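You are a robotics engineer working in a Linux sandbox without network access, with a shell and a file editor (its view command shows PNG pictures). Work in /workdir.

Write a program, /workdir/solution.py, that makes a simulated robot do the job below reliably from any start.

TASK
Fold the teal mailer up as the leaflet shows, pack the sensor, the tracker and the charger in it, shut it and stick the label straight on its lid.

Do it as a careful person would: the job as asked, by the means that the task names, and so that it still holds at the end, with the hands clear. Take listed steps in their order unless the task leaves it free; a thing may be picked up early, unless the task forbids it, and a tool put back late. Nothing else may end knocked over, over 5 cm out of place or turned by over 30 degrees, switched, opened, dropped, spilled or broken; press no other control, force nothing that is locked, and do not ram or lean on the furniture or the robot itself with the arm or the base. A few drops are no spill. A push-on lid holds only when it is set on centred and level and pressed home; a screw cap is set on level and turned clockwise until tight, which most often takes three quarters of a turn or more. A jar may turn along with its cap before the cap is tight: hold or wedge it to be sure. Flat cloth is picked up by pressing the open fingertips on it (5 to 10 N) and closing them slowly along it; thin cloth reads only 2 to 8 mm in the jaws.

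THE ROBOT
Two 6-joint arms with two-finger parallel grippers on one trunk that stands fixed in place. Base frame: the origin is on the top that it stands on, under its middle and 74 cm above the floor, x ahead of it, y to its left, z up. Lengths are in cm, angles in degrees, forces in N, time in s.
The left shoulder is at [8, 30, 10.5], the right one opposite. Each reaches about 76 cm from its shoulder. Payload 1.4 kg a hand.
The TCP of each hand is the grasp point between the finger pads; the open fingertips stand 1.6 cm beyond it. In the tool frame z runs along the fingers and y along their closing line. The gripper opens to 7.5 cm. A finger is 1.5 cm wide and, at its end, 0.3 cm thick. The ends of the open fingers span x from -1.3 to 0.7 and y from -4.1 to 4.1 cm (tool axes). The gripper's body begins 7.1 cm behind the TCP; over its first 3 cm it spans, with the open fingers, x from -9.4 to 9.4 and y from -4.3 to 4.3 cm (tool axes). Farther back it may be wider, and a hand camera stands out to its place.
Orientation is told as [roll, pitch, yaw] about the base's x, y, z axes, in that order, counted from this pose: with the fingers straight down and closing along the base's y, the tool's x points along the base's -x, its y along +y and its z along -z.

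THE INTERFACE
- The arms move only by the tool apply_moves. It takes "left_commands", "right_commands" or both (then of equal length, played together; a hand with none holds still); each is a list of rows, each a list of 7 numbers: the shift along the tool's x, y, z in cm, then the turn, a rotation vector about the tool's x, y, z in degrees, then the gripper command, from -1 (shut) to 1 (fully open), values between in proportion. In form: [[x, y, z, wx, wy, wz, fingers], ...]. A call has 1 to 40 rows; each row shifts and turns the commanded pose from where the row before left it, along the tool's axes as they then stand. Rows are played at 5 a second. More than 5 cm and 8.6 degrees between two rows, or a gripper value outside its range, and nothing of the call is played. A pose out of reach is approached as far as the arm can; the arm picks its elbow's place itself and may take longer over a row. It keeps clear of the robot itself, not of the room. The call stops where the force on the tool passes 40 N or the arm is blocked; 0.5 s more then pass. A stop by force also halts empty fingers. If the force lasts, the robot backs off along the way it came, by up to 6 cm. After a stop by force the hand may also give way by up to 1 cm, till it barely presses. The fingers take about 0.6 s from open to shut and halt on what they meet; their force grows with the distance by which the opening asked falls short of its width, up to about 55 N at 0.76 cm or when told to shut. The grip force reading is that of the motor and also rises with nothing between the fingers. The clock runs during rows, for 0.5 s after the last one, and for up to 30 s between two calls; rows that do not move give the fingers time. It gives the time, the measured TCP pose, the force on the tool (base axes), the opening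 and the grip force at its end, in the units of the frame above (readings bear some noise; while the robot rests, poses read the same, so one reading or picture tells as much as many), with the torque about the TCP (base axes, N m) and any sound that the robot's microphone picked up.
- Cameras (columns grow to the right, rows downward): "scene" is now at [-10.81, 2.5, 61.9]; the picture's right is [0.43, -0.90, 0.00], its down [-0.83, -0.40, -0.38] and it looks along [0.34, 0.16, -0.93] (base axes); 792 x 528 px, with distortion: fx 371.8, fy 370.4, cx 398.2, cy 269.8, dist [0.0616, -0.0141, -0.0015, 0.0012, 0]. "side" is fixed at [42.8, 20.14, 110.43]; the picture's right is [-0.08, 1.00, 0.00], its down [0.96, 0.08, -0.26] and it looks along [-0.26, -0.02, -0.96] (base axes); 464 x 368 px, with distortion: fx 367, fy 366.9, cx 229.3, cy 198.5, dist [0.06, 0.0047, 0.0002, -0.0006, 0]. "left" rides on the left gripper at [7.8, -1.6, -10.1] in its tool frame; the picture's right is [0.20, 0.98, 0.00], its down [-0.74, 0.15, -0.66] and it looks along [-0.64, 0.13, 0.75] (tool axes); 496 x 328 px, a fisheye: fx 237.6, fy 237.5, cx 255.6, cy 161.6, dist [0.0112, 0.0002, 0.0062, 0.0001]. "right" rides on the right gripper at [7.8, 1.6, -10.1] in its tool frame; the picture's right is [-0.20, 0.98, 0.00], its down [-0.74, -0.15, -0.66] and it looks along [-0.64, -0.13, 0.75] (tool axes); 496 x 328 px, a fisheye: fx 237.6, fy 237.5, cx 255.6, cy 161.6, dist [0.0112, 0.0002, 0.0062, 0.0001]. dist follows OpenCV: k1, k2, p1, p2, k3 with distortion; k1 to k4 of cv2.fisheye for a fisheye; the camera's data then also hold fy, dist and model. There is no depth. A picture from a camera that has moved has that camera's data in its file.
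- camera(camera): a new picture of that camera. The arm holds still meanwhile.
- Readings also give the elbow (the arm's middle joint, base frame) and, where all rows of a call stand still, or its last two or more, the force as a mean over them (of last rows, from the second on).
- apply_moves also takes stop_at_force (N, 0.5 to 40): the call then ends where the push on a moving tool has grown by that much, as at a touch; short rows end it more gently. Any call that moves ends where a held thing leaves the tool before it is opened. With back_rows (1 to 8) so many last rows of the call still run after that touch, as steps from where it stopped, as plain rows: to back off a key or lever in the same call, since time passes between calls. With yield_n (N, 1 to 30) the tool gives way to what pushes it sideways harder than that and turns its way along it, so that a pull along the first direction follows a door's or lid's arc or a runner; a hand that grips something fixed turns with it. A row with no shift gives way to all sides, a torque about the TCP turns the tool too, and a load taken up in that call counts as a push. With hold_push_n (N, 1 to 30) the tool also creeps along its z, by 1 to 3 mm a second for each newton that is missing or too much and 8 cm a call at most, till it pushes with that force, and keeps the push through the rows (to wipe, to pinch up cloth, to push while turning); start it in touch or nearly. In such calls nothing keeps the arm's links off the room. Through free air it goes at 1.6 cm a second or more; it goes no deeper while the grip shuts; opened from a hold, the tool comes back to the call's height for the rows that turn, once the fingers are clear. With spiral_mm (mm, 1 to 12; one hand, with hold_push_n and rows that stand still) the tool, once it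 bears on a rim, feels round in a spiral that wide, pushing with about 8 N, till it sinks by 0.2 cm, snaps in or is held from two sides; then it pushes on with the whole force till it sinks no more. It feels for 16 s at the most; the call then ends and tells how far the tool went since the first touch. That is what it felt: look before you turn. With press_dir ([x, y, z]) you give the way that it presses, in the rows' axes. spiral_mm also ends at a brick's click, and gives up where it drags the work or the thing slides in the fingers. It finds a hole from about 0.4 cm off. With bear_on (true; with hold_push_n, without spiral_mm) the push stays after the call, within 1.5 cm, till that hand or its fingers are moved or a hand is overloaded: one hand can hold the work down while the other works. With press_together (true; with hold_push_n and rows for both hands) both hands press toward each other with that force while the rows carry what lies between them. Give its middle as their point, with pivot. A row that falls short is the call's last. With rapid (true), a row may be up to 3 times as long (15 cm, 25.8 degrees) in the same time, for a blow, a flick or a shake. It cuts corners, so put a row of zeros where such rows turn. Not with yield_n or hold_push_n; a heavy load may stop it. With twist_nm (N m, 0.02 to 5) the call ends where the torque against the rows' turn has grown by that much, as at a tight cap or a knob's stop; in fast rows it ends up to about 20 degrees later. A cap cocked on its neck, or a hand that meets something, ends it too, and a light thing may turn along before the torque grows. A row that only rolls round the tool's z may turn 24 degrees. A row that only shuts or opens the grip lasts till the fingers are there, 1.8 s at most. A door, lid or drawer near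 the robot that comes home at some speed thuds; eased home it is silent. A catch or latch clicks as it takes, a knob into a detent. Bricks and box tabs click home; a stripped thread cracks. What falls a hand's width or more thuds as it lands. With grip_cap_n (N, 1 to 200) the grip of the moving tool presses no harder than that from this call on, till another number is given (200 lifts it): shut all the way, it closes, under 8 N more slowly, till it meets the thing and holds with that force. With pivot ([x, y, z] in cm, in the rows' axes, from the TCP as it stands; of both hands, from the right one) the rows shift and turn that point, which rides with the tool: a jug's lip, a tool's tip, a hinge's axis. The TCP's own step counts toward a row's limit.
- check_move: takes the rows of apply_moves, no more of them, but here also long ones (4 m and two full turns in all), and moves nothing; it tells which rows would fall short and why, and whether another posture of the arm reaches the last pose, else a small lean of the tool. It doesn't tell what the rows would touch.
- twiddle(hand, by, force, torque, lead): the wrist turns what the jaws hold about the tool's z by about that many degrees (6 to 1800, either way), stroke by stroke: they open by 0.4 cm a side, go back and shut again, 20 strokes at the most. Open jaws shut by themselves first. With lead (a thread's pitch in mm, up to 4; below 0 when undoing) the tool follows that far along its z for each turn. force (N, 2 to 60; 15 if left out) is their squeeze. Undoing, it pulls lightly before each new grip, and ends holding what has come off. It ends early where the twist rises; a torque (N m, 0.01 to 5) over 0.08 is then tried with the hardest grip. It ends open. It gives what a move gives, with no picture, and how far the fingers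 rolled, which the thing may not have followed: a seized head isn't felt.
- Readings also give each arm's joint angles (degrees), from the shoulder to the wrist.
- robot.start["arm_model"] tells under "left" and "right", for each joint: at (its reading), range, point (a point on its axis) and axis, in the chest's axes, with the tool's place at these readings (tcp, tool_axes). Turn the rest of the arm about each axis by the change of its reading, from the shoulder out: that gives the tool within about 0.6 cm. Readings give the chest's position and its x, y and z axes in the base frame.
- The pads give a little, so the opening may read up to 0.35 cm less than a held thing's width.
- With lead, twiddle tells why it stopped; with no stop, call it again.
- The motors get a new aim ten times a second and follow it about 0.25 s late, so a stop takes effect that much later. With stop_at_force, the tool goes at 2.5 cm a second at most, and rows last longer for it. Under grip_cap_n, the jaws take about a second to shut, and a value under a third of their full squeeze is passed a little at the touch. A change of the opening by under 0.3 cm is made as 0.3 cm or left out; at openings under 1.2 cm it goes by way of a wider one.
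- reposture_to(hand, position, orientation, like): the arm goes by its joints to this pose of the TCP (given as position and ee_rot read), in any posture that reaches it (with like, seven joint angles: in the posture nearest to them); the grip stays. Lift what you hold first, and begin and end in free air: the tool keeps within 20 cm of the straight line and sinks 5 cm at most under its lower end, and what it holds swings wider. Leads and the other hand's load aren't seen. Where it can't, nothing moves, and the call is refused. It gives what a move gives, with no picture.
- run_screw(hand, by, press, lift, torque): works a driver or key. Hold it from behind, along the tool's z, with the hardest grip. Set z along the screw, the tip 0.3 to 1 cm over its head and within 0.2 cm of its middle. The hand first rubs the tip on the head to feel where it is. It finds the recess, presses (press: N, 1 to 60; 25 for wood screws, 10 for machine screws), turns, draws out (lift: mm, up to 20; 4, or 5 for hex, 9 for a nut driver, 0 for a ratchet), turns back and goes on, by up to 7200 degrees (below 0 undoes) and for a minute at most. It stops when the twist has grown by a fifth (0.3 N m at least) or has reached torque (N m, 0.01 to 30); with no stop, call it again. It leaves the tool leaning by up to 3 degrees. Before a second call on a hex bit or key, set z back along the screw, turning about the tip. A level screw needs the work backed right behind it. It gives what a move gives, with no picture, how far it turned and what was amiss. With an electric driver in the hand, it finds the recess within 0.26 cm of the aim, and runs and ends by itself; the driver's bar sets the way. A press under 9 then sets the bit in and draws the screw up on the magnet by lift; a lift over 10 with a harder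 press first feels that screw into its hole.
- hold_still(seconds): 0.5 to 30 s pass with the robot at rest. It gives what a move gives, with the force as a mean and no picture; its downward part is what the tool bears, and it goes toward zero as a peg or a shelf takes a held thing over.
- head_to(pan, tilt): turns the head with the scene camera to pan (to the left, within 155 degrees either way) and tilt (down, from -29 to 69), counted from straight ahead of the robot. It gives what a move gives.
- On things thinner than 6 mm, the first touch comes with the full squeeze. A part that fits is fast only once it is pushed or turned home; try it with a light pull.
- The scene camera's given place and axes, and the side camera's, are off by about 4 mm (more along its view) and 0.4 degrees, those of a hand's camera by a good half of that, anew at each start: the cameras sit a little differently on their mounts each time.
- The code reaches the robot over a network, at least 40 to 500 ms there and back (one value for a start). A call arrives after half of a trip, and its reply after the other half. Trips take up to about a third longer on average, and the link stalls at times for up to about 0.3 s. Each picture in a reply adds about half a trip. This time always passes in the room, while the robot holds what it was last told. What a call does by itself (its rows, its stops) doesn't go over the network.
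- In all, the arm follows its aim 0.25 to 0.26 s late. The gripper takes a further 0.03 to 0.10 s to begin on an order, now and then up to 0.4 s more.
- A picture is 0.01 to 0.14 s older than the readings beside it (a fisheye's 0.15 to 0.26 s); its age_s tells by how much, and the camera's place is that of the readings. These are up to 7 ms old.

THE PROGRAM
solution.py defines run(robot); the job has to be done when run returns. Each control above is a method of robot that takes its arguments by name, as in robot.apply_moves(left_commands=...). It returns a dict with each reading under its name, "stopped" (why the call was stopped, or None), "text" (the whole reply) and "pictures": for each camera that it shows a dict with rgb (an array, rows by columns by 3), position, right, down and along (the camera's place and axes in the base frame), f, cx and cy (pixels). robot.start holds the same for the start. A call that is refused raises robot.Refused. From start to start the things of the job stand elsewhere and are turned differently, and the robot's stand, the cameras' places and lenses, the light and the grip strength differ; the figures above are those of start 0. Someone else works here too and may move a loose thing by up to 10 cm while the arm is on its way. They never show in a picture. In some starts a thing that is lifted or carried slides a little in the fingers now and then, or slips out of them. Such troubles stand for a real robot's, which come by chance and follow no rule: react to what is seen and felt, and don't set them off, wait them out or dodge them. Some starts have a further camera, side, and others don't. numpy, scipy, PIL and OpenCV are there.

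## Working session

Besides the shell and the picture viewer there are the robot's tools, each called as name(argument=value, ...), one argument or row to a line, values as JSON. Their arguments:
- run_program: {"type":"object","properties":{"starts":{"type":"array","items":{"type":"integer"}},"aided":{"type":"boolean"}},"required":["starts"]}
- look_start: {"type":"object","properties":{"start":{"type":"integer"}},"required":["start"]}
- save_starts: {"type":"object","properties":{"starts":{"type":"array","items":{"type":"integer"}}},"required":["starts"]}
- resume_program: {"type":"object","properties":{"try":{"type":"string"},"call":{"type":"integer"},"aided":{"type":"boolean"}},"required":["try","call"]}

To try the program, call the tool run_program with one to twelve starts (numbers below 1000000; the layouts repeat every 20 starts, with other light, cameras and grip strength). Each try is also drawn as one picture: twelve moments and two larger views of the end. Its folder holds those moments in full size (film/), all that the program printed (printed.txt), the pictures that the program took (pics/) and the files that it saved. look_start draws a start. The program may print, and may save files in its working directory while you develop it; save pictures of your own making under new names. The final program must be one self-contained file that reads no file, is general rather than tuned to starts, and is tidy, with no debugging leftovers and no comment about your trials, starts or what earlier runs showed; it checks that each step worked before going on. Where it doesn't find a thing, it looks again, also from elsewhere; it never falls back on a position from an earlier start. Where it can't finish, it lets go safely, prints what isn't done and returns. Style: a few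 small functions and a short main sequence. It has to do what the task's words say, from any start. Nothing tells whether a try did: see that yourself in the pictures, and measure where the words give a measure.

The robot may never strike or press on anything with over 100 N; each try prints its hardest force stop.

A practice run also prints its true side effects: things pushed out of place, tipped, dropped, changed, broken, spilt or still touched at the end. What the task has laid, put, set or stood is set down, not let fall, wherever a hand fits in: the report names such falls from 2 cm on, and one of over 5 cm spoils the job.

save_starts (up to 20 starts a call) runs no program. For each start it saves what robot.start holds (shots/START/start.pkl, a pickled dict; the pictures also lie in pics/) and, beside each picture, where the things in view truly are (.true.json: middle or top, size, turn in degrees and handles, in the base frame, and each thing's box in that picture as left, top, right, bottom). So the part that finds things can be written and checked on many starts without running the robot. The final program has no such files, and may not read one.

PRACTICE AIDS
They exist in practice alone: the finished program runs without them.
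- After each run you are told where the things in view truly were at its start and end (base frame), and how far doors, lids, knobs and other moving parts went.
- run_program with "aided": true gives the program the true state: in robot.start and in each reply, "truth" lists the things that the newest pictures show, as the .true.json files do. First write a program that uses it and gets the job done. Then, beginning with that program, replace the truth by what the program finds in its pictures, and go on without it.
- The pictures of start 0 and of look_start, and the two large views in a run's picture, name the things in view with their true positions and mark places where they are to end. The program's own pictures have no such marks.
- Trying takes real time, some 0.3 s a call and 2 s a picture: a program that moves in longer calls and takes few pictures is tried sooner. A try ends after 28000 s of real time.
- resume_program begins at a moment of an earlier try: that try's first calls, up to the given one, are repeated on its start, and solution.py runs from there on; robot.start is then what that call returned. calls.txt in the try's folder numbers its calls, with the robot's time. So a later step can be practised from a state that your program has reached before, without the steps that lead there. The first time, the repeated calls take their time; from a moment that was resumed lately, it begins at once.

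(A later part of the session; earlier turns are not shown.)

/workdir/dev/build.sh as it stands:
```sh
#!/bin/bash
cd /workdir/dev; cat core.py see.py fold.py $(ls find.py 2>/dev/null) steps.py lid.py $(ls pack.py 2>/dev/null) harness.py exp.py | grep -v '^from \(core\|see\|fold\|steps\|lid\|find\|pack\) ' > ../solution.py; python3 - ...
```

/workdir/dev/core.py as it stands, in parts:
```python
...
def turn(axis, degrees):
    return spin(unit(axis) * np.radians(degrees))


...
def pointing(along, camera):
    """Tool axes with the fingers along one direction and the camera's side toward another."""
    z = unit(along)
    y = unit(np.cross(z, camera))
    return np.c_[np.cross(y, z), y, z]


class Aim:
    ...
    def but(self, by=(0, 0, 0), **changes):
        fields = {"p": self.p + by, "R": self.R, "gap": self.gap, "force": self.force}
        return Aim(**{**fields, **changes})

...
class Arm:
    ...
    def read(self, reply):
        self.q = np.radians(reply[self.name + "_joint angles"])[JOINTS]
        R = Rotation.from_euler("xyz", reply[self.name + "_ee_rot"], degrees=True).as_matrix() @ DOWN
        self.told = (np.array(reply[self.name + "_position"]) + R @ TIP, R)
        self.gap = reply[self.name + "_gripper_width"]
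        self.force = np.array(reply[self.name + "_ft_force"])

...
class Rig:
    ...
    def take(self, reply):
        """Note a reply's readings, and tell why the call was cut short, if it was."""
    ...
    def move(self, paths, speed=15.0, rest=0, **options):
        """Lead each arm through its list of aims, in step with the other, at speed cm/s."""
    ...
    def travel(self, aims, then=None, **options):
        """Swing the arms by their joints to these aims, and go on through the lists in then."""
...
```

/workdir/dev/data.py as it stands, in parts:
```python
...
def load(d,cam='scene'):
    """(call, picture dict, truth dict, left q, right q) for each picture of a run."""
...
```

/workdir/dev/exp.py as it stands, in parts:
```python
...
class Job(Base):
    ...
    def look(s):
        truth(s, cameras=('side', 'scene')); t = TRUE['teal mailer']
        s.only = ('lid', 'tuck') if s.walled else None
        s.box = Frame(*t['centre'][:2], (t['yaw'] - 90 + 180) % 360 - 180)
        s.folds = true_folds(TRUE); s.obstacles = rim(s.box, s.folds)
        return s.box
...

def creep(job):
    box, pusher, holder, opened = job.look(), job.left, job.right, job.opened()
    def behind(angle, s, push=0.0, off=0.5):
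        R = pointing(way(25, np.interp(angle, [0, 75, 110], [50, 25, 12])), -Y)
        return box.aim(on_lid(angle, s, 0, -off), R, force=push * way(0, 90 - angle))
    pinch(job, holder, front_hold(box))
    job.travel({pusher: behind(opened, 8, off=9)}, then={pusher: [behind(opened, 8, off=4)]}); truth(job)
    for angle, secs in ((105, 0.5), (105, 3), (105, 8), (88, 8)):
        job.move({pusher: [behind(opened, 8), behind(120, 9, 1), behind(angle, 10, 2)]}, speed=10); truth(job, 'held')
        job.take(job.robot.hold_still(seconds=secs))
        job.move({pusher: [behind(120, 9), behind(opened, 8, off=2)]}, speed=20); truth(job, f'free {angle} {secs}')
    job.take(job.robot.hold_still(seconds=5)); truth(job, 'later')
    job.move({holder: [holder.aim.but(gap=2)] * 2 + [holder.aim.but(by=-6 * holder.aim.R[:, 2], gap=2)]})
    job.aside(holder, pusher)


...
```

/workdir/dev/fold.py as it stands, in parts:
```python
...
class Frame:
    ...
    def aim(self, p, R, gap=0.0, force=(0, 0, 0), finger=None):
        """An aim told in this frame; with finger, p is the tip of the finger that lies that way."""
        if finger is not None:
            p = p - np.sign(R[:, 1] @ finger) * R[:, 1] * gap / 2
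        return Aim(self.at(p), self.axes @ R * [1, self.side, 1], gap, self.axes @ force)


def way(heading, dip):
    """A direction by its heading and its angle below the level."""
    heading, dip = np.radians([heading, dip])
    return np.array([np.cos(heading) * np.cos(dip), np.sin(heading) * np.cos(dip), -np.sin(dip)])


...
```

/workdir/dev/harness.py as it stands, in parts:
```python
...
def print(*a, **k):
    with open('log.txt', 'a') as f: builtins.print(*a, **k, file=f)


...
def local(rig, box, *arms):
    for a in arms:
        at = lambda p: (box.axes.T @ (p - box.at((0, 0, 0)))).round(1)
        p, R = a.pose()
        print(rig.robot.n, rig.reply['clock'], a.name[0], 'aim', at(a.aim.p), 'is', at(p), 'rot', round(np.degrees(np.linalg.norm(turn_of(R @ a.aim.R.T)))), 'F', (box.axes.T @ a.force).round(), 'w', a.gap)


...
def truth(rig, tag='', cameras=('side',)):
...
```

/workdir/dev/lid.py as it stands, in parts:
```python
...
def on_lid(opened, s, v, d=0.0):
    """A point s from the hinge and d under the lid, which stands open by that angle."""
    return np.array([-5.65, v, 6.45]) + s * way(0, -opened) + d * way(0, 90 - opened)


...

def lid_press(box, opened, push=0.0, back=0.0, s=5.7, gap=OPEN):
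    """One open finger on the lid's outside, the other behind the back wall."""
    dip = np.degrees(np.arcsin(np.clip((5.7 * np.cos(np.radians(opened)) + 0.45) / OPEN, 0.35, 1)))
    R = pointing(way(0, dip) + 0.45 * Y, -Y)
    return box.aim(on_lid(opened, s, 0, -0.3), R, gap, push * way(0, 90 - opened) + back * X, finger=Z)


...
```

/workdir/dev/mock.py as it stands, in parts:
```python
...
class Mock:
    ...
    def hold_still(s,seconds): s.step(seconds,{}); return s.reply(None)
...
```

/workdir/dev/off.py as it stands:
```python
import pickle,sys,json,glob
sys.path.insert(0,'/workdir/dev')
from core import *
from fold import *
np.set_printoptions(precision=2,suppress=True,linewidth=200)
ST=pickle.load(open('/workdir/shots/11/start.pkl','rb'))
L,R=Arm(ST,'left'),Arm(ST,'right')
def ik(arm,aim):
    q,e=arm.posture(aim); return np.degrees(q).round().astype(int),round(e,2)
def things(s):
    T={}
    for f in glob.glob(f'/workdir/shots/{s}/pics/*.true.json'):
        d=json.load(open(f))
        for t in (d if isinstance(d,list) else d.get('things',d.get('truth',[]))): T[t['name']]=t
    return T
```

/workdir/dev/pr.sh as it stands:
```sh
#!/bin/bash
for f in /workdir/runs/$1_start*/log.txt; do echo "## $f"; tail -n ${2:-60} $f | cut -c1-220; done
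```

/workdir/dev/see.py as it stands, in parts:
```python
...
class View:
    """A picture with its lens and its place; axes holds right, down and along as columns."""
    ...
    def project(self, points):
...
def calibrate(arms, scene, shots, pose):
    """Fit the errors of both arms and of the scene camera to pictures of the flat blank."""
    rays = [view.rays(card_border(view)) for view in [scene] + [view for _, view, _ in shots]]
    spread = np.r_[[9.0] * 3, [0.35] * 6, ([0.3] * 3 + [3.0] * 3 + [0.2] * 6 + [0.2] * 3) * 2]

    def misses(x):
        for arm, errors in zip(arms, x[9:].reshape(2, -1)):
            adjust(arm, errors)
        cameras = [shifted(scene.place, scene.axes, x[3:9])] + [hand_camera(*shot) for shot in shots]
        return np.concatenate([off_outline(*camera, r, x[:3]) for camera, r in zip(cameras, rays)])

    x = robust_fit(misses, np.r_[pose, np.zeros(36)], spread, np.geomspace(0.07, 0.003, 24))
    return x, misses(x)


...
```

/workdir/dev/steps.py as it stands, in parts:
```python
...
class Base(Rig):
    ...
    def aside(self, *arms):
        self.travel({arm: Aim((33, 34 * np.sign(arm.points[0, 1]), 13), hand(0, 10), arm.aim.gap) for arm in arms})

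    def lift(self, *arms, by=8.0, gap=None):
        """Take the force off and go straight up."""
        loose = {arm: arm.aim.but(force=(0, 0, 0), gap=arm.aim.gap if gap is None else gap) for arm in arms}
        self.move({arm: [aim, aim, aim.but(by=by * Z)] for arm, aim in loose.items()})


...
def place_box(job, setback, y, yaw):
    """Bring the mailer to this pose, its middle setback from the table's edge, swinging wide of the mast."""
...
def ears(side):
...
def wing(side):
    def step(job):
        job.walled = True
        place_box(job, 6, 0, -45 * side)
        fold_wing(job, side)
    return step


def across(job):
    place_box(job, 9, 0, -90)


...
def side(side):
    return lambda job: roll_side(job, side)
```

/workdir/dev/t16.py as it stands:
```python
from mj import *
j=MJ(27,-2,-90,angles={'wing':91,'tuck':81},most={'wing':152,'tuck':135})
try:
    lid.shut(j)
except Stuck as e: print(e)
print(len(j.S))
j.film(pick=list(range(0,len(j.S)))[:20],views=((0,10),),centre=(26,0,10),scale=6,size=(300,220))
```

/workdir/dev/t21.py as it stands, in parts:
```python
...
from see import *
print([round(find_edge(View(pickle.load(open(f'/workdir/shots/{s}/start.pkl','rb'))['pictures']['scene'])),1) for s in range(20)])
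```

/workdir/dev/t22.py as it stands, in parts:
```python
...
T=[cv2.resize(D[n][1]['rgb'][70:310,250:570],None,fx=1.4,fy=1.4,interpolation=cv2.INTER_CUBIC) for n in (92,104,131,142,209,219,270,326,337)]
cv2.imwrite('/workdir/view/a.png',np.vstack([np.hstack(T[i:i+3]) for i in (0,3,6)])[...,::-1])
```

View /workdir/view/m.png

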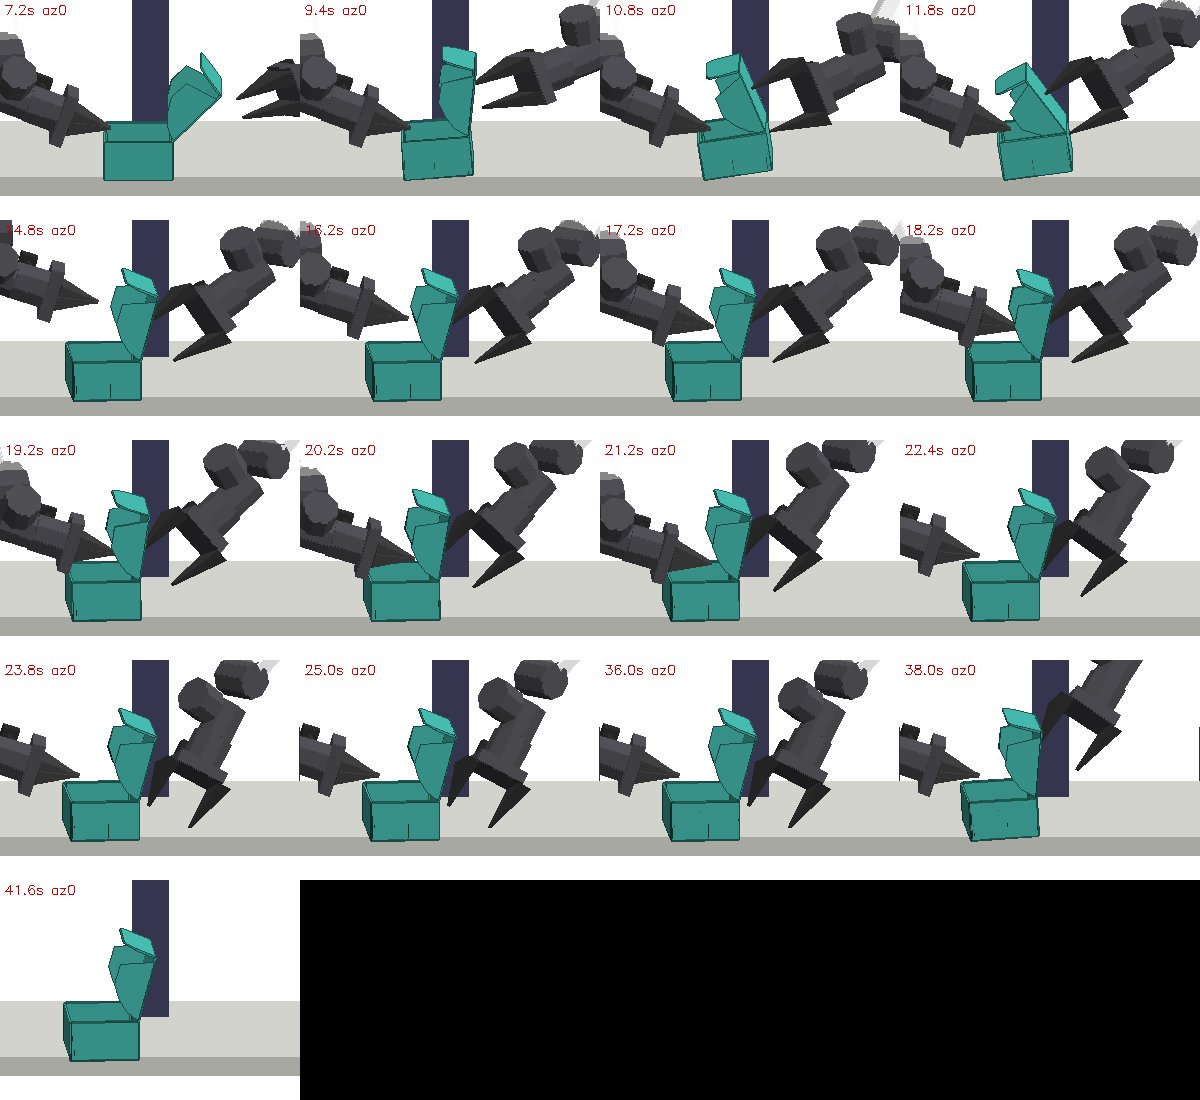

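```bash
cd /workdir/dev; python3 - <<'E'
s=open('lid.py').read()
s=s[:s.index('def lid_press')]
s+='''def lid_press(box, opened, push=0.0, ahead=0.0, off=0.25):
    """Both open fingertips side by side on the lid's outside."""
    R = pointing(way(0, np.interp(opened, [30, 100], [50, 25])), -Z)
    return box.aim(on_lid(opened, 8.8, -1, -off), R, 6, push * way(0, 90 - opened) + ahead * X)


def tuck_press(box, opened, fold, push=0.0, r=3.8, off=0.3):
    out, face = way(0, fold - opened), way(0, fold - opened - 90)
    return box.aim(on_lid(opened, 11.05, 0) + r * out + off * face, pointing(way(180, 18), -Y), force=-push * face)


def shut(job):
    """Roll the lid down with one hand while the other keeps the tuck flap bent in behind the front wall."""
    box, pusher, guide, opened = job.look(), job.left, job.right, job.opened()
    hold, behind = box.aim((4.7, -4, 6.6), pointing(way(180, 20), -Y)), lid_press(box, opened)
    job.travel({guide: hold.but(by=5 * Z), pusher: behind.but(by=box.axes @ (-4, 0, 0))}, then={guide: [hold.but(by=1.5 * Z)]})
    job.move({guide: [hold, hold.but(force=-10 * Z)]}, speed=8); local(job, box, guide, pusher); truth(job)
    for knots in ([(opened,), (115, 2), (95, 2.5)], [(78, 2.5), (62, 2.5)], [(50, 2.5), (42, 2.5, -1)]):
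        job.move({pusher: [lid_press(box, *knot) for knot in knots]}, speed=8); local(job, box, pusher); truth(job)
    job.move({guide: [hold, hold.but(by=box.axes @ (0, 0, 0.6)), hold.but(by=box.axes @ (6, 0, 1)), tuck_press(box, 42, 80, off=3)]}, speed=10); truth(job)
    for opened, fold, r, push in ((42, 85, 3.8, 0.5), (42, 103, 3.8, 2.5), (42, 120, 3.8, 4), (35, 120, 3.7, 4), (28, 118, 3.4, 4), (20, 112, 2.8, 4)):
        job.move({pusher: lid_press(box, opened, 3, 0.5 * push - 1), guide: tuck_press(box, opened, fold, push, r)}, speed=4); local(job, box, guide, pusher); truth(job)
    job.move({guide: [guide.aim.but(force=(0, 0, 0)), tuck_press(box, 20, 100, r=2, off=5)], pusher: lid_press(box, 18, 3, -1)}); truth(job)
    job.move({pusher: [lid_press(box, 8, 4), lid_press(box, 0, 6)]}, speed=5, rest=2); local(job, box, pusher); truth(job)
    job.move({pusher: [lid_press(box, 0, 12)]}, speed=5, rest=2); local(job, box, pusher); truth(job)
    job.take(job.robot.hold_still(seconds=11)); truth(job)
    job.lift(pusher); truth(job)
    job.aside(pusher, guide); truth(job)
'''
open('lid.py','w').write(s)
E
python3 t16.py
```

```text
        r aim [ 4.7 -4.   6.6] is [ 4.8 -4.2  6.3] rot 1 F [ 6.  1. 16.] w -0.41 [ 16.  -4. 154.  -7.  26.  40.]
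        l aim [-16.2  -1.   12.3] is [-16.2  -1.   12.3] rot 0 F [-10.   9.   4.] w 6.0 [  3. -17. 131.  59.  25. -83.]
  9.0  box 27.0 -2.0 0.2 rpy 0 0 -90 | lid -46 tuck 81 wing+ 91 wing- 91 | R.finger/front:14
        l aim [-6.7 -1.  15.2] is [-6.6 -1.  15.3] rot 0 F [-8. -7. -4.] w 6.0 [ 29. -21. 131.  27.  38. -39.]
 11.2  box 27.0 -2.0 0.4 rpy 0 2 -90 | lid -8 tuck 81 wing+ 91 wing- 91 | R.finger/front:24 L.finger/lid:2
        l aim [-1.7 -1.  14.3] is [-1.6 -1.  14.4] rot 0 F [-9. -5. -4.] w 6.0 [ 43. -10. 118.  31.  55. -34.]
 12.6  box 27.0 -2.0 0.4 rpy 0 2 -90 | lid 24 tuck 81 wing+ 91 wing- 91 | L.finger/lid:3 R.finger/front:11
        l aim [ 0.7 -1.  12.5] is [ 0.5 -1.  12.5] rot 1 F [-9. -5. -3.] w 6.0 [ 49.  -2. 111.  34.  63. -32.]
 13.8  box 27.0 -1.9 0.2 rpy 0 0 -90 | lid 44 tuck 81 wing+ 91 wing- 91 | L.finger/lid:3 R.finger/front:10
 16.8  box 26.9 -2.0 0.2 rpy 0 0 -90 | lid 44 tuck 81 wing+ 91 wing- 91 | L.finger/lid:5 R.finger/front:9
        r aim [ 5.5 -0.  11.5] is [ 5.6  0.  11.4] rot 0 F [8. 2. 7.] w -0.38 [ 11.  -3. 139.  13.  21.  33.]
        l aim [ 0.7 -1.  12.5] is [ 0.5 -1.  12.4] rot 1 F [-9. -4. -2.] w 6.0 [ 49.  -2. 111.  34.  63. -32.]
 18.2  box 26.9 -2.0 0.2 rpy -0 0 -90 | lid 44 tuck 88 wing+ 91 wing- 91 | L.finger/lid:1 R.finger/tuck:1
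        r aim [ 4.7  0.  10.7] is [ 4.6 -0.  10.5] rot 0 F [8. 2. 7.] w -0.38 [ 13.  -2. 141.   6.  22.  38.]
        l aim [ 0.7 -1.  12.5] is [ 0.6 -1.1 12.3] rot 1 F [-9. -4. -2.] w 6.0 [ 49.  -2. 111.  34.  63. -32.]
 19.2  box 26.9 -2.1 0.2 rpy 0 0 -90 | lid 44 tuck 105 wing+ 91 wing- 91 | L.finger/lid:1 R.finger/tuck:2
        r aim [ 3.6 -0.  10.2] is [ 3.6 -0.  10.1] rot 0 F [10.  2.  7.] w -0.38 [ 16.  -1. 142.  -1.  24.  42.]
        l aim [ 0.7 -1.  12.5] is [ 0.6 -1.1 12.3] rot 1 F [-9. -4. -2.] w 6.0 [ 49.  -2. 111.  34.  63. -32.]
 20.2  box 26.9 -2.1 0.2 rpy -0 0 -90 | lid 44 tuck 121 wing+ 91 wing- 91 | L.finger/lid:2 R.finger/tuck:3
        r aim [4.  0.  9.1] is [ 4. -0.  9.] rot 0 F [3. 1. 7.] w -0.38 [ 15.   1. 143.  -2.  23.  40.]
        l aim [ 1.4 -1.  11.7] is [ 1.2 -1.  11.6] rot 1 F [-11.  -5.  -2.] w 6.0 [ 51.   1. 109.  35.  65. -31.]
 21.2  box 26.9 -2.1 0.2 rpy 0 0 -90 | lid 51 tuck 122 wing+ 91 wing- 91 | L.finger/lid:4 R.finger/tuck:4
        r aim [4.4 0.  8.2] is [ 4.4 -0.   8. ] rot 1 F [3. 1. 6.] w -0.38 [ 14.   2. 144.  -3.  23.  39.]
        l aim [ 2.  -1.  10.8] is [ 1.8 -1.  10.9] rot 0 F [-12.  -5.  -1.] w 6.0 [ 52.   3. 108.  36.  67. -31.]
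 22.2  box 26.9 -2.1 0.2 rpy 0 0 -90 | lid 58 tuck 120 wing+ 91 wing- 91 | L.finger/lid:2 R.finger/tuck:3
        r aim [ 4.9 -0.   7.4] is [ 5.  -0.   6.9] rot 1 F [1. 1. 3.] w -0.37 [ 13.   4. 144.  -3.  22.  36.]
        l aim [ 2.5 -1.   9.7] is [ 2.3 -1.   9.9] rot 0 F [-5.  2. 11.] w 6.0 [ 53.   4. 109.  33.  67. -30.]
 23.2  box 26.9 -2.1 0.1 rpy 0 -0 -89 | lid 65 tuck 113 wing+ 91 wing- 91 | L.finger/lid:3 R.finger/tuck:5
 24.4  box 26.9 -2.1 0.2 rpy 0 0 -89 | lid 69 tuck 105 wing+ 91 wing- 91 | L.finger/lid:3 R.finger/tuck:3
        l aim [ 3.2 -1.   6.7] is [ 3.1 -1.   6.4] rot 1 F [ 0.  3. 11.] w 6.0 [ 53.   7. 114.  26.  67. -30.]
 26.2  box 26.9 -2.1 0.2 rpy -0 0 -89 | lid 92 tuck 89 wing+ 91 wing- 91 | L.finger/lid:10
        l aim [ 3.2 -1.   6.7] is [ 3.2 -1.1  6.4] rot 1 F [-0.  2. 15.] w 5.99 [ 53.   7. 114.  26.  67. -30.]
 27.4  box 26.9 -2.1 0.2 rpy 0 -0 -89 | lid 92 tuck 89 wing+ 91 wing- 91 | L.finger/lid:57
 38.4  box 26.9 -2.2 0.2 rpy 0 0 -89 | lid 92 tuck 89 wing+ 91 wing- 91 | L.finger/lid:23
 40.4  box 26.9 -2.1 0.2 rpy -0 0 -89 | lid 72 tuck 103 wing+ 91 wing- 91 | L.finger/lid:5
 46.6  box 26.9 -2.1 0.2 rpy -0 0 -89 | lid 72 tuck 103 wing+ 91 wing- 91 |
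17
```

View /workdir/view/m.png

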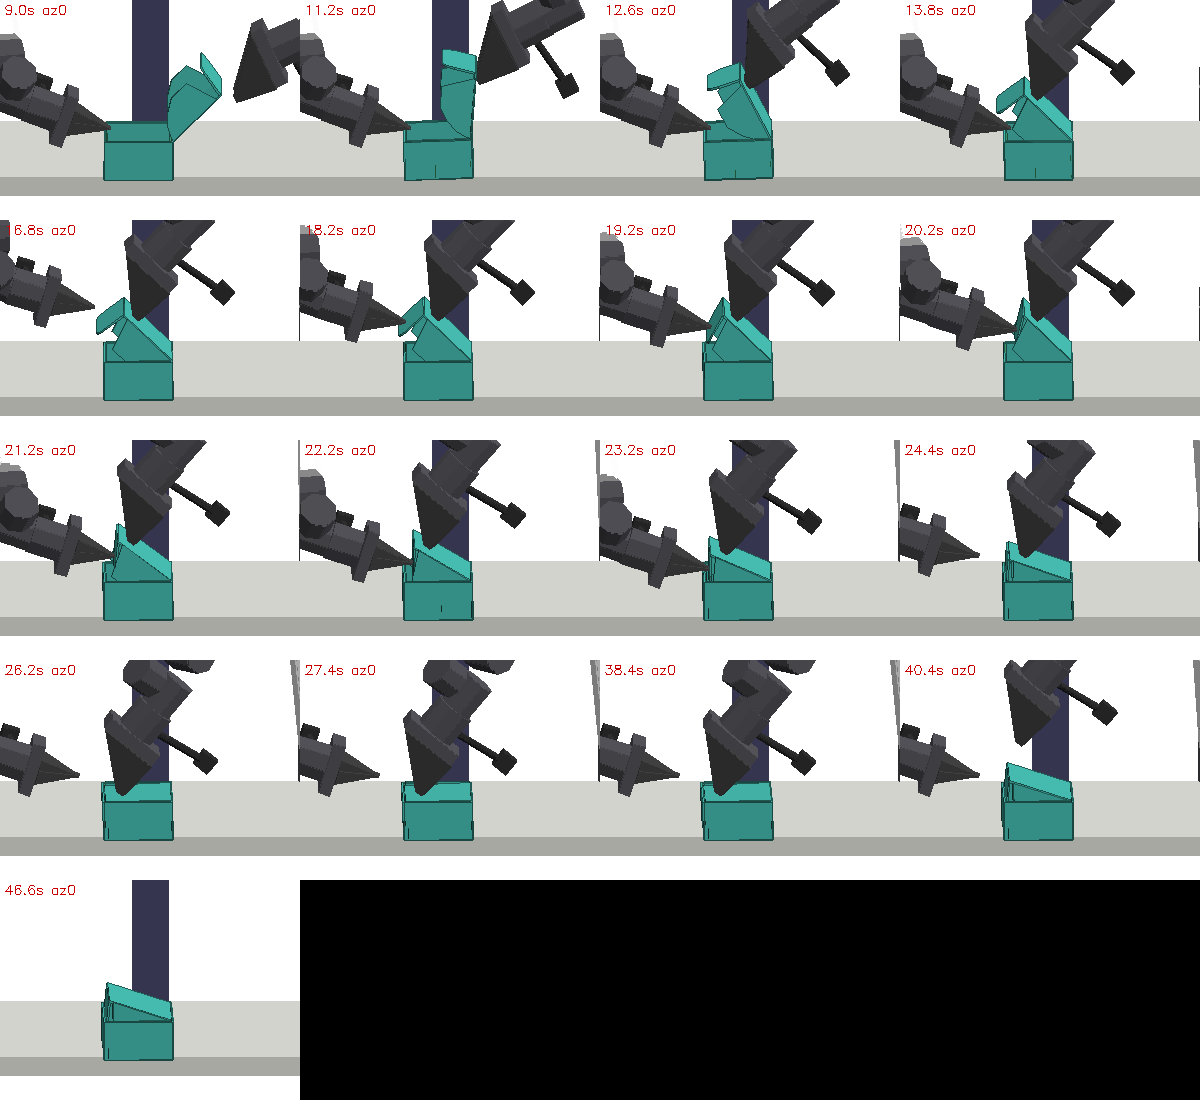

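```bash
cd /workdir/dev; python3 - <<'E'
s=open('exp.py').read()
s=s[:s.index('def creep')]+'''STEPS = [survey, clear_table, drag, raise_front, turn_round, raise_back, ears(1), ears(-1), side(1), side(-1), wing(-1), wing(1), fold_tuck, across, pack, shut]; LAST = 16
'''
s=s.replace("s.only = ('lid', 'tuck') if s.walled else None","s.only = ('lid', 'tuck', 'front wall') if s.walled else None")
open('exp.py','w').write(s)
s=open('steps.py').read()
s=s.replace("place_box(job, 9, 0, -90)","place_box(job, 7, -2, -90)")
open('steps.py','w').write(s)
E
./build.sh
```

```text
(no output)
```

resume_program(
  try="036_start5",
  call=336,
  aided=true,
)

```text
start 5: the program ran to its end; ended at 806 s after 130 calls; force stops 0; side effects: none; picture: runs/037_start5/film.png
truly, at the start (base frame, cm): teal mailer middle [20.9, 21.1, 0.2], turned 89.0 degrees; sensor middle [22.9, -8.3, 0.9], turned 99.0 degrees; teal mailer inside top [20.5, 21.1, 0.3], turned 89.0 degrees; tracker middle [13.7, -9.1, 0.9], turned 117.0 degrees; charger middle [3.3, -13.0, 0.9], turned 123.0 degrees; label middle [5.5, 50.1, 7.5], turned 108.0 degrees; teal mailer right front ear middle [29.7, 33.0, 0.2], turned to -0.0 degrees (shut 90.0, open 0.0); teal mailer front wall middle [29.6, 21.0, 0.2], turned to 0.0 degrees (shut 90.0, open 0.0); teal mailer right outer wall middle [21.0, 34.1, 0.2], turned to -0.0 degrees (shut 90.0, open 0.0); teal mailer right wall top middle [21.1, 37.6, 0.2], turned to 0.0 degrees (shut 90.0, open 0.0); teal mailer right inner wall middle [21.1, 41.1, 0.2], turned to 0.0 degrees (shut 90.0, open 0.0); teal mailer left front ear middle [29.4, 9.1, 0.2], turned to -0.0 degrees (shut 90.0, open 0.0); teal mailer right back ear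 middle [12.3, 33.2, 0.2], turned to 0.0 degrees (shut 90.0, open 0.0); teal mailer left outer wall middle [20.7, 8.1, 0.2], turned to -0.0 degrees (shut 90.0, open 0.0); teal mailer back wall middle [12.1, 21.2, 0.2], turned to -0.0 degrees (shut 90.0, open 0.0); teal mailer left wall top middle [20.7, 4.7, 0.2], turned to 0.0 degrees (shut 90.0, open 0.0)
truly, at the end (base frame, cm): teal mailer middle [27.2, -2.2, 0.2], turned 0.0 degrees; label middle [5.5, 50.1, 7.5], turned 108.0 degrees; teal mailer front wall middle [27.1, -7.9, 3.3], turned to 89.2 degrees (shut 90.0, open 0.0); teal mailer tuck flap middle [27.1, -7.6, 3.2], turned to 88.4 degrees (shut 90.0, open 0.0); teal mailer back wall middle [27.2, 3.4, 3.3], turned to 91.2 degrees (shut 90.0, open 0.0); teal mailer right wall top middle [36.7, -2.3, 6.5], turned to 87.8 degrees (shut 90.0, open 0.0); teal mailer lid middle [27.2, -2.2, 6.2], turned to 91.2 degrees (shut 90.0, open 0.0); teal mailer right lid wing middle [35.9, -2.2, 3.9], turned to 90.7 degrees (shut 90.0, open 0.0); teal mailer right inner wall middle [36.3, -2.3, 3.4], turned to 91.5 degrees (shut 90.0, open 0.0); teal mailer right outer wall middle [37.0, -2.3, 3.3], turned to 89.6 degrees (shut 90.0, open 0.0); teal mailer right back ear middle [36.7, 0.8, 3.1], turned to 89.5 degrees (shut 90.0, open 0.0); teal mailer left wall top middle [17.7, -2.1, 6.5], turned to 83.3 degrees (shut 90.0, open 0.0); label feeder middle [1.7, 48.8, 3.8], turned 108.0 degrees; teal mailer left lid wing middle [18.4, -2.0, 3.9], turned to 89.1 degrees (shut 90.0, open 0.0); teal mailer left inner wall middle [18.0, -2.1, 3.4], turned to 96.0 degrees (shut 90.0, open 0.0); teal mailer left outer wall middle [17.3, -2.1, 3.3], turned to 89.6 degrees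 (shut 90.0, open 0.0)
truly, parts that move: teal mailer right front ear turns from 90 (shut) to 0 (open) degrees: -0 at the start, -33.7 to 157.8 on the way, 89.5 at the end; teal mailer front wall turns from 90 (shut) to 0 (open) degrees: 0 at the start, 0 to 92.4 on the way, 89.2 at the end; teal mailer right outer wall turns from 90 (shut) to 0 (open) degrees: -0 at the start, -3.6 to 90.5 on the way, 89.6 at the end; teal mailer right wall top turns from 90 (shut) to 0 (open) degrees: 0 at the start, -0.9 to 98.2 on the way, 87.8 at the end; teal mailer right inner wall turns from 90 (shut) to 0 (open) degrees: 0 at the start, 0 to 95.1 on the way, 91.5 at the end; teal mailer left front ear turns from 90 (shut) to 0 (open) degrees: -0 at the start, -33.7 to 157.4 on the way, 89.5 at the end; teal mailer right back ear turns from 90 (shut) to 0 (open) degrees: 0 at the start, -37.6 to 156.7 on the way, 89.5 at the end; teal mailer left outer wall turns from 90 (shut) to 0 (open) degrees: -0 at the start, -1.7 to 90.5 on the way, 89.6 at the end
```

```bash
cd /workdir; dev/pr.sh 037 90
```

```text
## /workdir/runs/037_start5/log.txt
resumed /workdir/runs/036_start5/ck_12.mark
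  T 338  box [27.6, -0.5, 0.2] -45 tilt 0 +wing 91 lid -45
342 629.4 r aim [-16.    3.   16.8] is [-15.8   2.9  16.8] rot 1 F [-8.  4.  3.] w 0.2
  T 343  box [27.6, -0.6, 0.3] -45 tilt 1 lid -46 +wing 91 -wing 91
344 631.8 r aim [-12.5   3.   17.7] is [-11.1   2.7  18.2] rot 4 F [-2.  4.  5.] w 0.2
  T 345  box [27.5, -1.0, 0.4] -46 tilt 2 tuck 51 lid -38 +wing 91 -wing 91
346 633.7 r aim [-10.5   3.   16.3] is [-9.7  3.2 16.4] rot 3 F [ 0. -1.  4.] w 0.2
  T 347  box [27.3, -0.6, 0.5] -47 tilt 3 tuck 93 lid -36 +wing 91 -wing 91
348 635.5 r aim [-9.9  3.  14.3] is [-9.4  3.5 14.8] rot 2 F [0. 2. 4.] w 0.2
  T 349  box [26.8, 0.2, 0.2] -46 tilt 0 tuck 126 lid -37 +wing 91 -wing 91
  T 351  box [26.5, 0.3, 0.2] -46 tilt 0 tuck 125 lid -35 +wing 91 -wing 91
  T 353  box [26.6, 1.6, 0.5] -45 tilt 2 tuck 71 lid -35 +wing 91 -wing 91
  T 355  box [26.7, 1.0, 0.2] -45 tilt 0 tuck 72 lid -37 +wing 91 -wing 91
  T 357  box [26.7, 1.0, 0.2] -45 tilt 0 +wing 91 tuck 72 lid -37
== 13 fold_tuck call 358 t 656.1 cpu 0
  T 360  box [26.7, 1.0, 0.2] -45 tilt 0 +wing 91 tuck 72 lid -37
  T 362  box [26.7, 1.0, 0.2] -45 tilt 0 +wing 91 tuck 72 lid -37
grip right (5.65, 0) [ 0.    0.17 -0.98] 3 3
365 665.5  r aim [27.2 -7.6  3. ] err [ 0.2 -0.4  0.5] [-1. -0.  0.] F [2. 2. 7.] w 0.24
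  T 369  box [27.1, -2.3, 0.2] -90 tilt 0 tuck 72 lid -38 +wing 91 front 91 -wing 91
== 14 across call 370 t 671.8 cpu 0
  T 372  box [27.1, -2.3, 0.2] -90 tilt 0 tuck 72 lid -38 +wing 91 front 91 -wing 91
378 682.3 sensor r aim [ 21.3 -32.    0.5] err [-0.  0.  0.] [ 0.  0. -0.] F [-1. -2.  5.] w 4.42
384 692.6 down r aim [32.3 -1.9  0.8] err [-0.1  0.   0.5] [ 0. -0.  1.] F [-1.  0. 11.] w 4.39
  T 389  box [27.1, -2.3, 0.2] -90 tilt 0 tuck 72 lid -38 +wing 91 front 91 -wing 91
{'sensor': (array([-0.4,  5. ,  1.2]), -91.0, 0), 'tracker': (array([32.5,  2.3,  0.9]), -1.0, 0), 'charger': (array([25.7,  2.7,  0.9]), 0.0, 0)}
395 709.8 charger r aim [ 29.8 -28.    0.5] err [-0.1  0.2 -0.1] [0. 0. 0.] F [-1. -1.  4.] w 4.28
403 723.5 down r aim [21.9 -1.9  0.8] err [-0.1 -0.1  0.7] [-0.  0. -0.] F [ 2. -0. 13.] w 4.28
  T 408  box [27.1, -2.3, 0.2] -90 tilt 0 tuck 72 lid -38 +wing 91 front 91 -wing 88
{'sensor': (array([-0.4,  5. ,  1.2]), -91.0, 0), 'tracker': (array([32.5,  2.3,  0.9]), -1.0, 0), 'charger': (array([-0.3, -5.5,  1.2]), 88.0, 0)}
415 739.1 tracker r aim [ 29.4 -34.8   0.5] err [-0.  -0.1 -0.1] [-0.  0. -1.] F [ 0. -0.  4.] w 3.88
422 750.3 down r aim [27.1 -1.9  0.8] err [-0.2 -0.1  0.2] [-0.  1. -0.] F [-0. -0.  7.] w 3.88
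  T 427  box [27.1, -2.3, 0.2] -90 tilt 0 tuck 72 lid -38 +wing 91 front 91 -wing 88
{'sensor': (array([-0.4,  5. ,  1.2]), -91.0, 0), 'tracker': (array([-0.2, -0.3,  1.2]), 89.0, 0), 'charger': (array([-0.3, -5.6,  1.2]), 88.0, 0)}
== 15 pack call 428 t 758.1 cpu 1
  T 430  box [27.1, -2.3, 0.2] -90 tilt 0 tuck 72 lid -38 +wing 91 front 91 -wing 88
432 766.1 r aim [ 4.7 -4.   6.6] is [ 4.8 -4.5  5.7] rot 4 F [ 1. -0. 10.] w 0.0
432 766.1 l aim [-15.2  -1.   13.3] is [-15.2  -0.9  13.4] rot 1 F [-3.  4.  2.] w 6.02
  T 433  box [27.1, -2.3, 0.2] -90 tilt 0 front 91 tuck 72 lid -38 -wing 88 +wing 91
434 768.2 l aim [-6.7 -1.  15.2] is [-6.4 -1.5 15.5] rot 2 F [-2. -4. -3.] w 6.02
  T 435  box [27.1, -2.3, 0.2] -90 tilt 0 lid -4 tuck 72 front 91 -wing 88 +wing 91
436 769.7 l aim [-1.7 -1.  14.3] is [-1.2 -1.4 14.5] rot 2 F [-3. -3. -2.] w 6.02
  T 437  box [27.2, -2.3, 0.2] -90 tilt 0 lid 28 tuck 72 front 91 -wing 88 +wing 91
438 771.0 l aim [ 0.7 -1.  12.5] is [ 1.  -1.3 12.7] rot 1 F [-4. -5. -1.] w 6.02
  T 439  box [27.2, -2.3, 0.2] -90 tilt 0 lid 45 tuck 72 front 91 -wing 88 +wing 91
  T 441  box [27.2, -2.3, 0.2] -90 tilt 0 lid 45 tuck 72 -wing 88 +wing 91 front 91
442 775.7 r aim [ 5.5 -0.  11.5] is [ 5.5 -0.  11.7] rot 1 F [2. 1. 3.] w 0.0
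442 775.7 l aim [ 0.7 -1.  12.5] is [ 0.9 -1.2 12.7] rot 1 F [-4. -3.  0.] w 6.02
  T 443  box [27.2, -2.3, 0.2] -90 tilt 0 tuck 75 lid 45 -wing 88 front 91 +wing 91
444 776.8 r aim [ 4.7 -0.  10.7] is [ 4.6 -0.  10.7] rot 1 F [4. 1. 2.] w 0.0
444 776.8 l aim [ 0.7 -1.  12.5] is [ 0.9 -1.2 12.7] rot 1 F [-4. -1.  1.] w 6.02
  T 445  box [27.2, -2.3, 0.2] -90 tilt 0 tuck 95 lid 45 front 91 -wing 88 +wing 91
446 777.8 r aim [ 3.6 -0.  10.2] is [ 3.6  0.  10.2] rot 1 F [6. 1. 2.] w 0.0
446 777.8 l aim [ 0.7 -1.  12.5] is [ 0.9 -1.2 12.7] rot 1 F [-6. -3. -0.] w 6.02
  T 447  box [27.2, -2.3, 0.2] -90 tilt 0 tuck 113 lid 45 front 91 -wing 88 +wing 91
448 778.9 r aim [ 4.  -0.   9.1] is [3.9 0.1 9. ] rot 1 F [3. 1. 2.] w 0.0
448 778.9 l aim [ 1.4 -1.  11.7] is [ 1.6 -1.3 11.9] rot 1 F [-7. -3. -0.] w 6.02
  T 449  box [27.2, -2.3, 0.2] -90 tilt 0 tuck 116 lid 52 front 91 -wing 88 +wing 91
450 779.9 r aim [ 4.4 -0.   8.2] is [4.3 0.1 8. ] rot 1 F [2. 1. 2.] w 0.0
450 779.9 l aim [ 2.  -1.  10.8] is [ 2.1 -1.2 11.2] rot 1 F [-6. -4.  1.] w 6.02
  T 451  box [27.2, -2.3, 0.2] -90 tilt 0 tuck 114 lid 58 front 91 -wing 88 +wing 91
452 781.0 r aim [ 4.9 -0.   7.4] is [4.8 0.1 7. ] rot 1 F [ 0. -1.  0.] w 0.0
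452 781.0 l aim [ 2.5 -1.   9.7] is [ 2.6 -1.2 10.2] rot 1 F [-2.  1.  7.] w 6.02
  T 453  box [27.2, -2.3, 0.2] -90 tilt 0 tuck 110 lid 66 front 91 -wing 88 +wing 91
  T 455  box [27.2, -2.2, 0.2] -90 tilt 0 lid 71 tuck 104 front 90 -wing 89 +wing 91
456 784.1 l aim [ 3.2 -1.   6.7] is [ 2.9 -1.2  6.7] rot 1 F [-1.  1. 11.] w 6.02
  T 457  box [27.2, -2.1, 0.2] -90 tilt 0 lid 91 tuck 88 front 89 -wing 89 +wing 91
458 785.4 l aim [ 3.2 -1.   6.7] is [ 2.9 -1.3  6.6] rot 1 F [-2.  0. 17.] w 6.02
  T 459  box [27.2, -2.1, 0.1] -90 tilt 0 lid 91 tuck 88 front 89 -wing 89 +wing 91
  T 461  box [27.2, -2.2, 0.1] -90 tilt 0 lid 91 tuck 88 front 89 -wing 89 +wing 91
  T 463  box [27.2, -2.2, 0.2] -90 tilt 0 front 89 tuck 88 lid 91 -wing 89 +wing 91
  T 465  box [27.2, -2.2, 0.2] -90 tilt 0 front 89 tuck 88 lid 91 +wing 91
== 16 shut call 466 t 805.6 cpu 1
```

View /workdir/runs/037_start5/film.png

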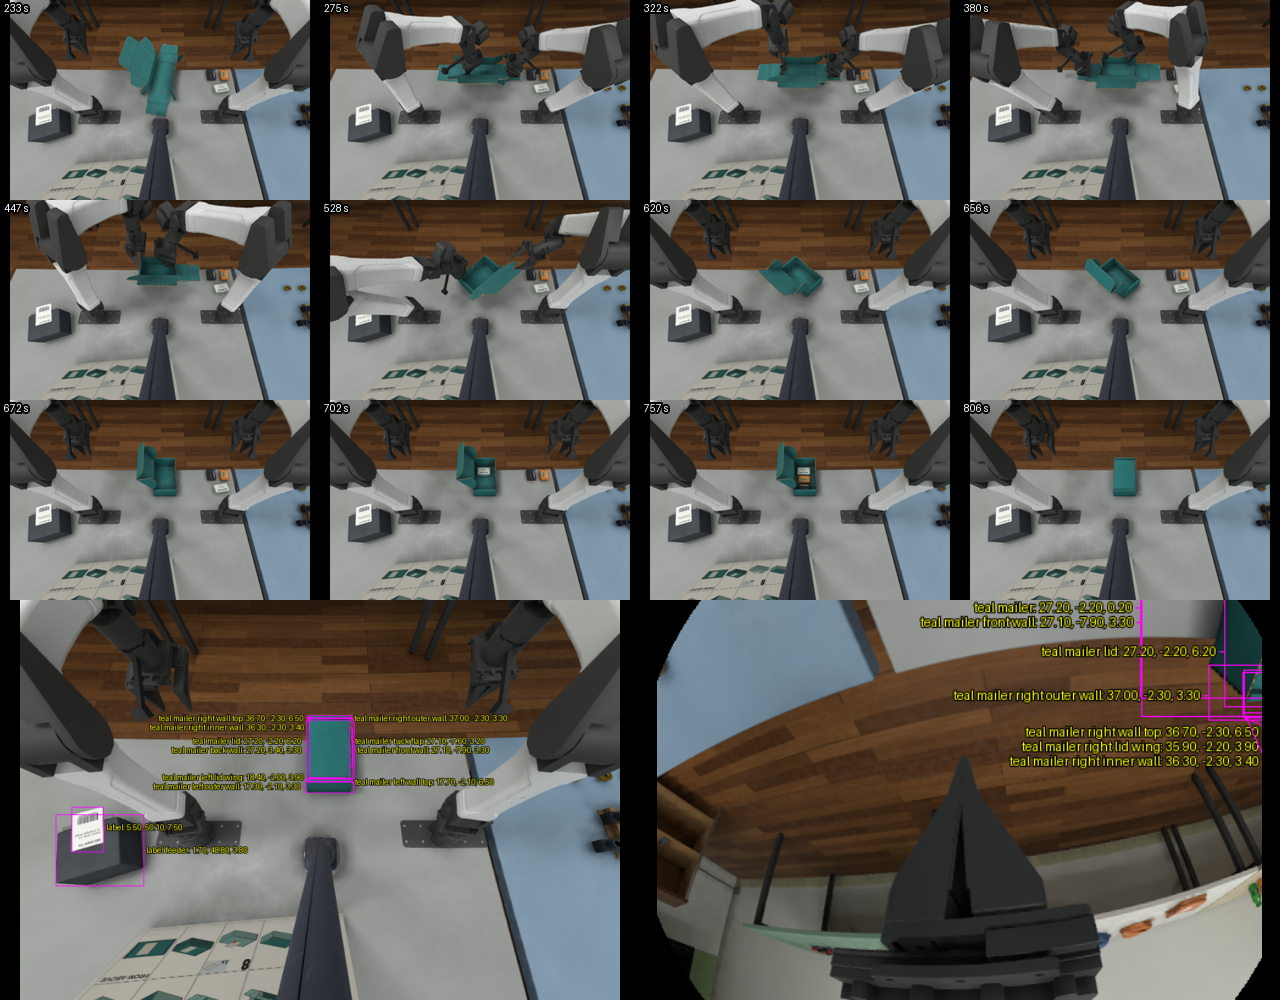

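```bash
cd /workdir; cd dev; python3 - <<'E'
from off import *
for s in range(20):
    T=things(s)
    l,f=T.get('label'),T.get('label feeder')
    if s<2: print(l,f,[k for k in T if 'teal' not in k or 'inside' in k])
    if l and f:
        d=turn(Z,l['yaw']-90).T@(np.array(l['centre'])-f['centre'])
        print(s,l['centre'],l['yaw'],l['size'],f['centre'],f['yaw'],f['size'],d, 'r',np.hypot(l['centre'][0]-6,l['centre'][1]-30).round(1))
    else: print(s,l and l['centre'],f)
E
```

```text
{'name': 'label', 'centre': [14.0, 58.0, 7.5], 'size': [6.0, 8.5, 0.0], 'yaw': 71.0, 'tilt': 0, 'foot_top_z': [7.4, 7.6]} None ['sensor', 'teal mailer inside', 'tracker', 'charger', 'label']
0 [14.0, 58.0, 7.5] None
{'name': 'label', 'centre': [9.0, 60.7, 7.5], 'size': [6.0, 8.5, 0.0], 'yaw': 99.0, 'tilt': 0, 'foot_top_z': [7.4, 7.6]} None ['sensor', 'teal mailer inside', 'tracker', 'charger', 'label']
1 [9.0, 60.7, 7.5] None
2 [11.5, 49.9, 7.5] None
3 [4.3, 49.1, 7.5] None
4 [-1.4, 56.8, 7.5] None
5 [5.5, 50.1, 7.5] None
6 [13.8, 54.4, 7.5] None
7 [10.2, 59.8, 7.5] None
8 [3.2, 50.4, 7.5] None
9 [16.9, 51.1, 7.5] 88.0 [6.0, 8.5, 0.0] [12.8, 51.3, 3.8] 88.0 [12.0, 11.8, 7.5] [ 4.1  -0.06  3.7 ] r 23.7
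10 [2.0, 48.1, 7.5] None
11 [13.2, 53.2, 7.5] None
12 [14.9, 51.8, 7.5] None
13 [9.3, 58.4, 7.5] None
14 [3.7, 45.2, 7.5] None
15 [7.7, 57.5, 7.5] None
16 [-0.7, 49.0, 7.5] None
17 [9.1, 49.6, 7.5] None
18 [19.6, 56.1, 7.5] None
19 [8.6, 51.9, 7.5] None
```

```bash
cd /workdir/dev; python3 - <<'E'
from off import *
from see import *
import pickle
ims=[]
for s in range(20):
    T=things(s); l=T['label']; print(s,l['centre'][:2],l['yaw'],end=' | ')
    st=pickle.load(open(f'/workdir/shots/{s}/start.pkl','rb'))
    v=View(st['pictures']['scene']); c=v.project(np.array(l['centre'])).round().astype(int)
    im=cv2.copyMakeBorder(v.rgb,60,60,60,60,0)[c[1]+10:c[1]+120,c[0]+5:c[0]+115]
    im=cv2.resize(im,None,fx=2.4,fy=2.4,interpolation=cv2.INTER_CUBIC); cv2.putText(im,str(s),(4,16),0,.6,(255,0,0),2); ims.append(im)
cv2.imwrite('/workdir/view/a.png',np.vstack([np.hstack(ims[i:i+5]) for i in range(0,20,5)])[...,::-1])
print(); print(np.degrees(L.limits).round(), np.degrees(L.home).round(), L.points)
E
```

```text
0 [14.0, 58.0] 71.0 | 1 [9.0, 60.7] 99.0 | 2 [11.5, 49.9] 62.0 | 3 [4.3, 49.1] 64.0 | 4 [-1.4, 56.8] 100.0 | 5 [5.5, 50.1] 108.0 | 6 [13.8, 54.4] 126.0 | 7 [10.2, 59.8] 126.0 | 8 [3.2, 50.4] 85.0 | 9 [16.9, 51.1] 88.0 | 10 [2.0, 48.1] 85.0 | 11 [13.2, 53.2] 119.0 | 12 [14.9, 51.8] 59.0 | 13 [9.3, 58.4] 89.0 | 14 [3.7, 45.2] 58.0 | 15 [7.7, 57.5] 51.0 | 16 [-0.7, 49.0] 57.0 | 17 [9.1, 49.6] 72.0 | 18 [19.6, 56.1] 70.0 | 19 [8.6, 51.9] 65.0 | 
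[[-148.  173.]
 [ -88.  118.]
 [   2.  175.]
 [ -88.   88.]
 [   2.  178.]
 [-118.  118.]] [ 1. 25. 76. 80. 89.  1.] [[ 6.   30.    6.41]
 [ 8.   29.98 10.5 ]
 [19.16 29.87 34.43]
 [44.35 29.63 35.68]
 [48.15 29.6  28.2 ]
 [44.13 29.59 24.75]]
```

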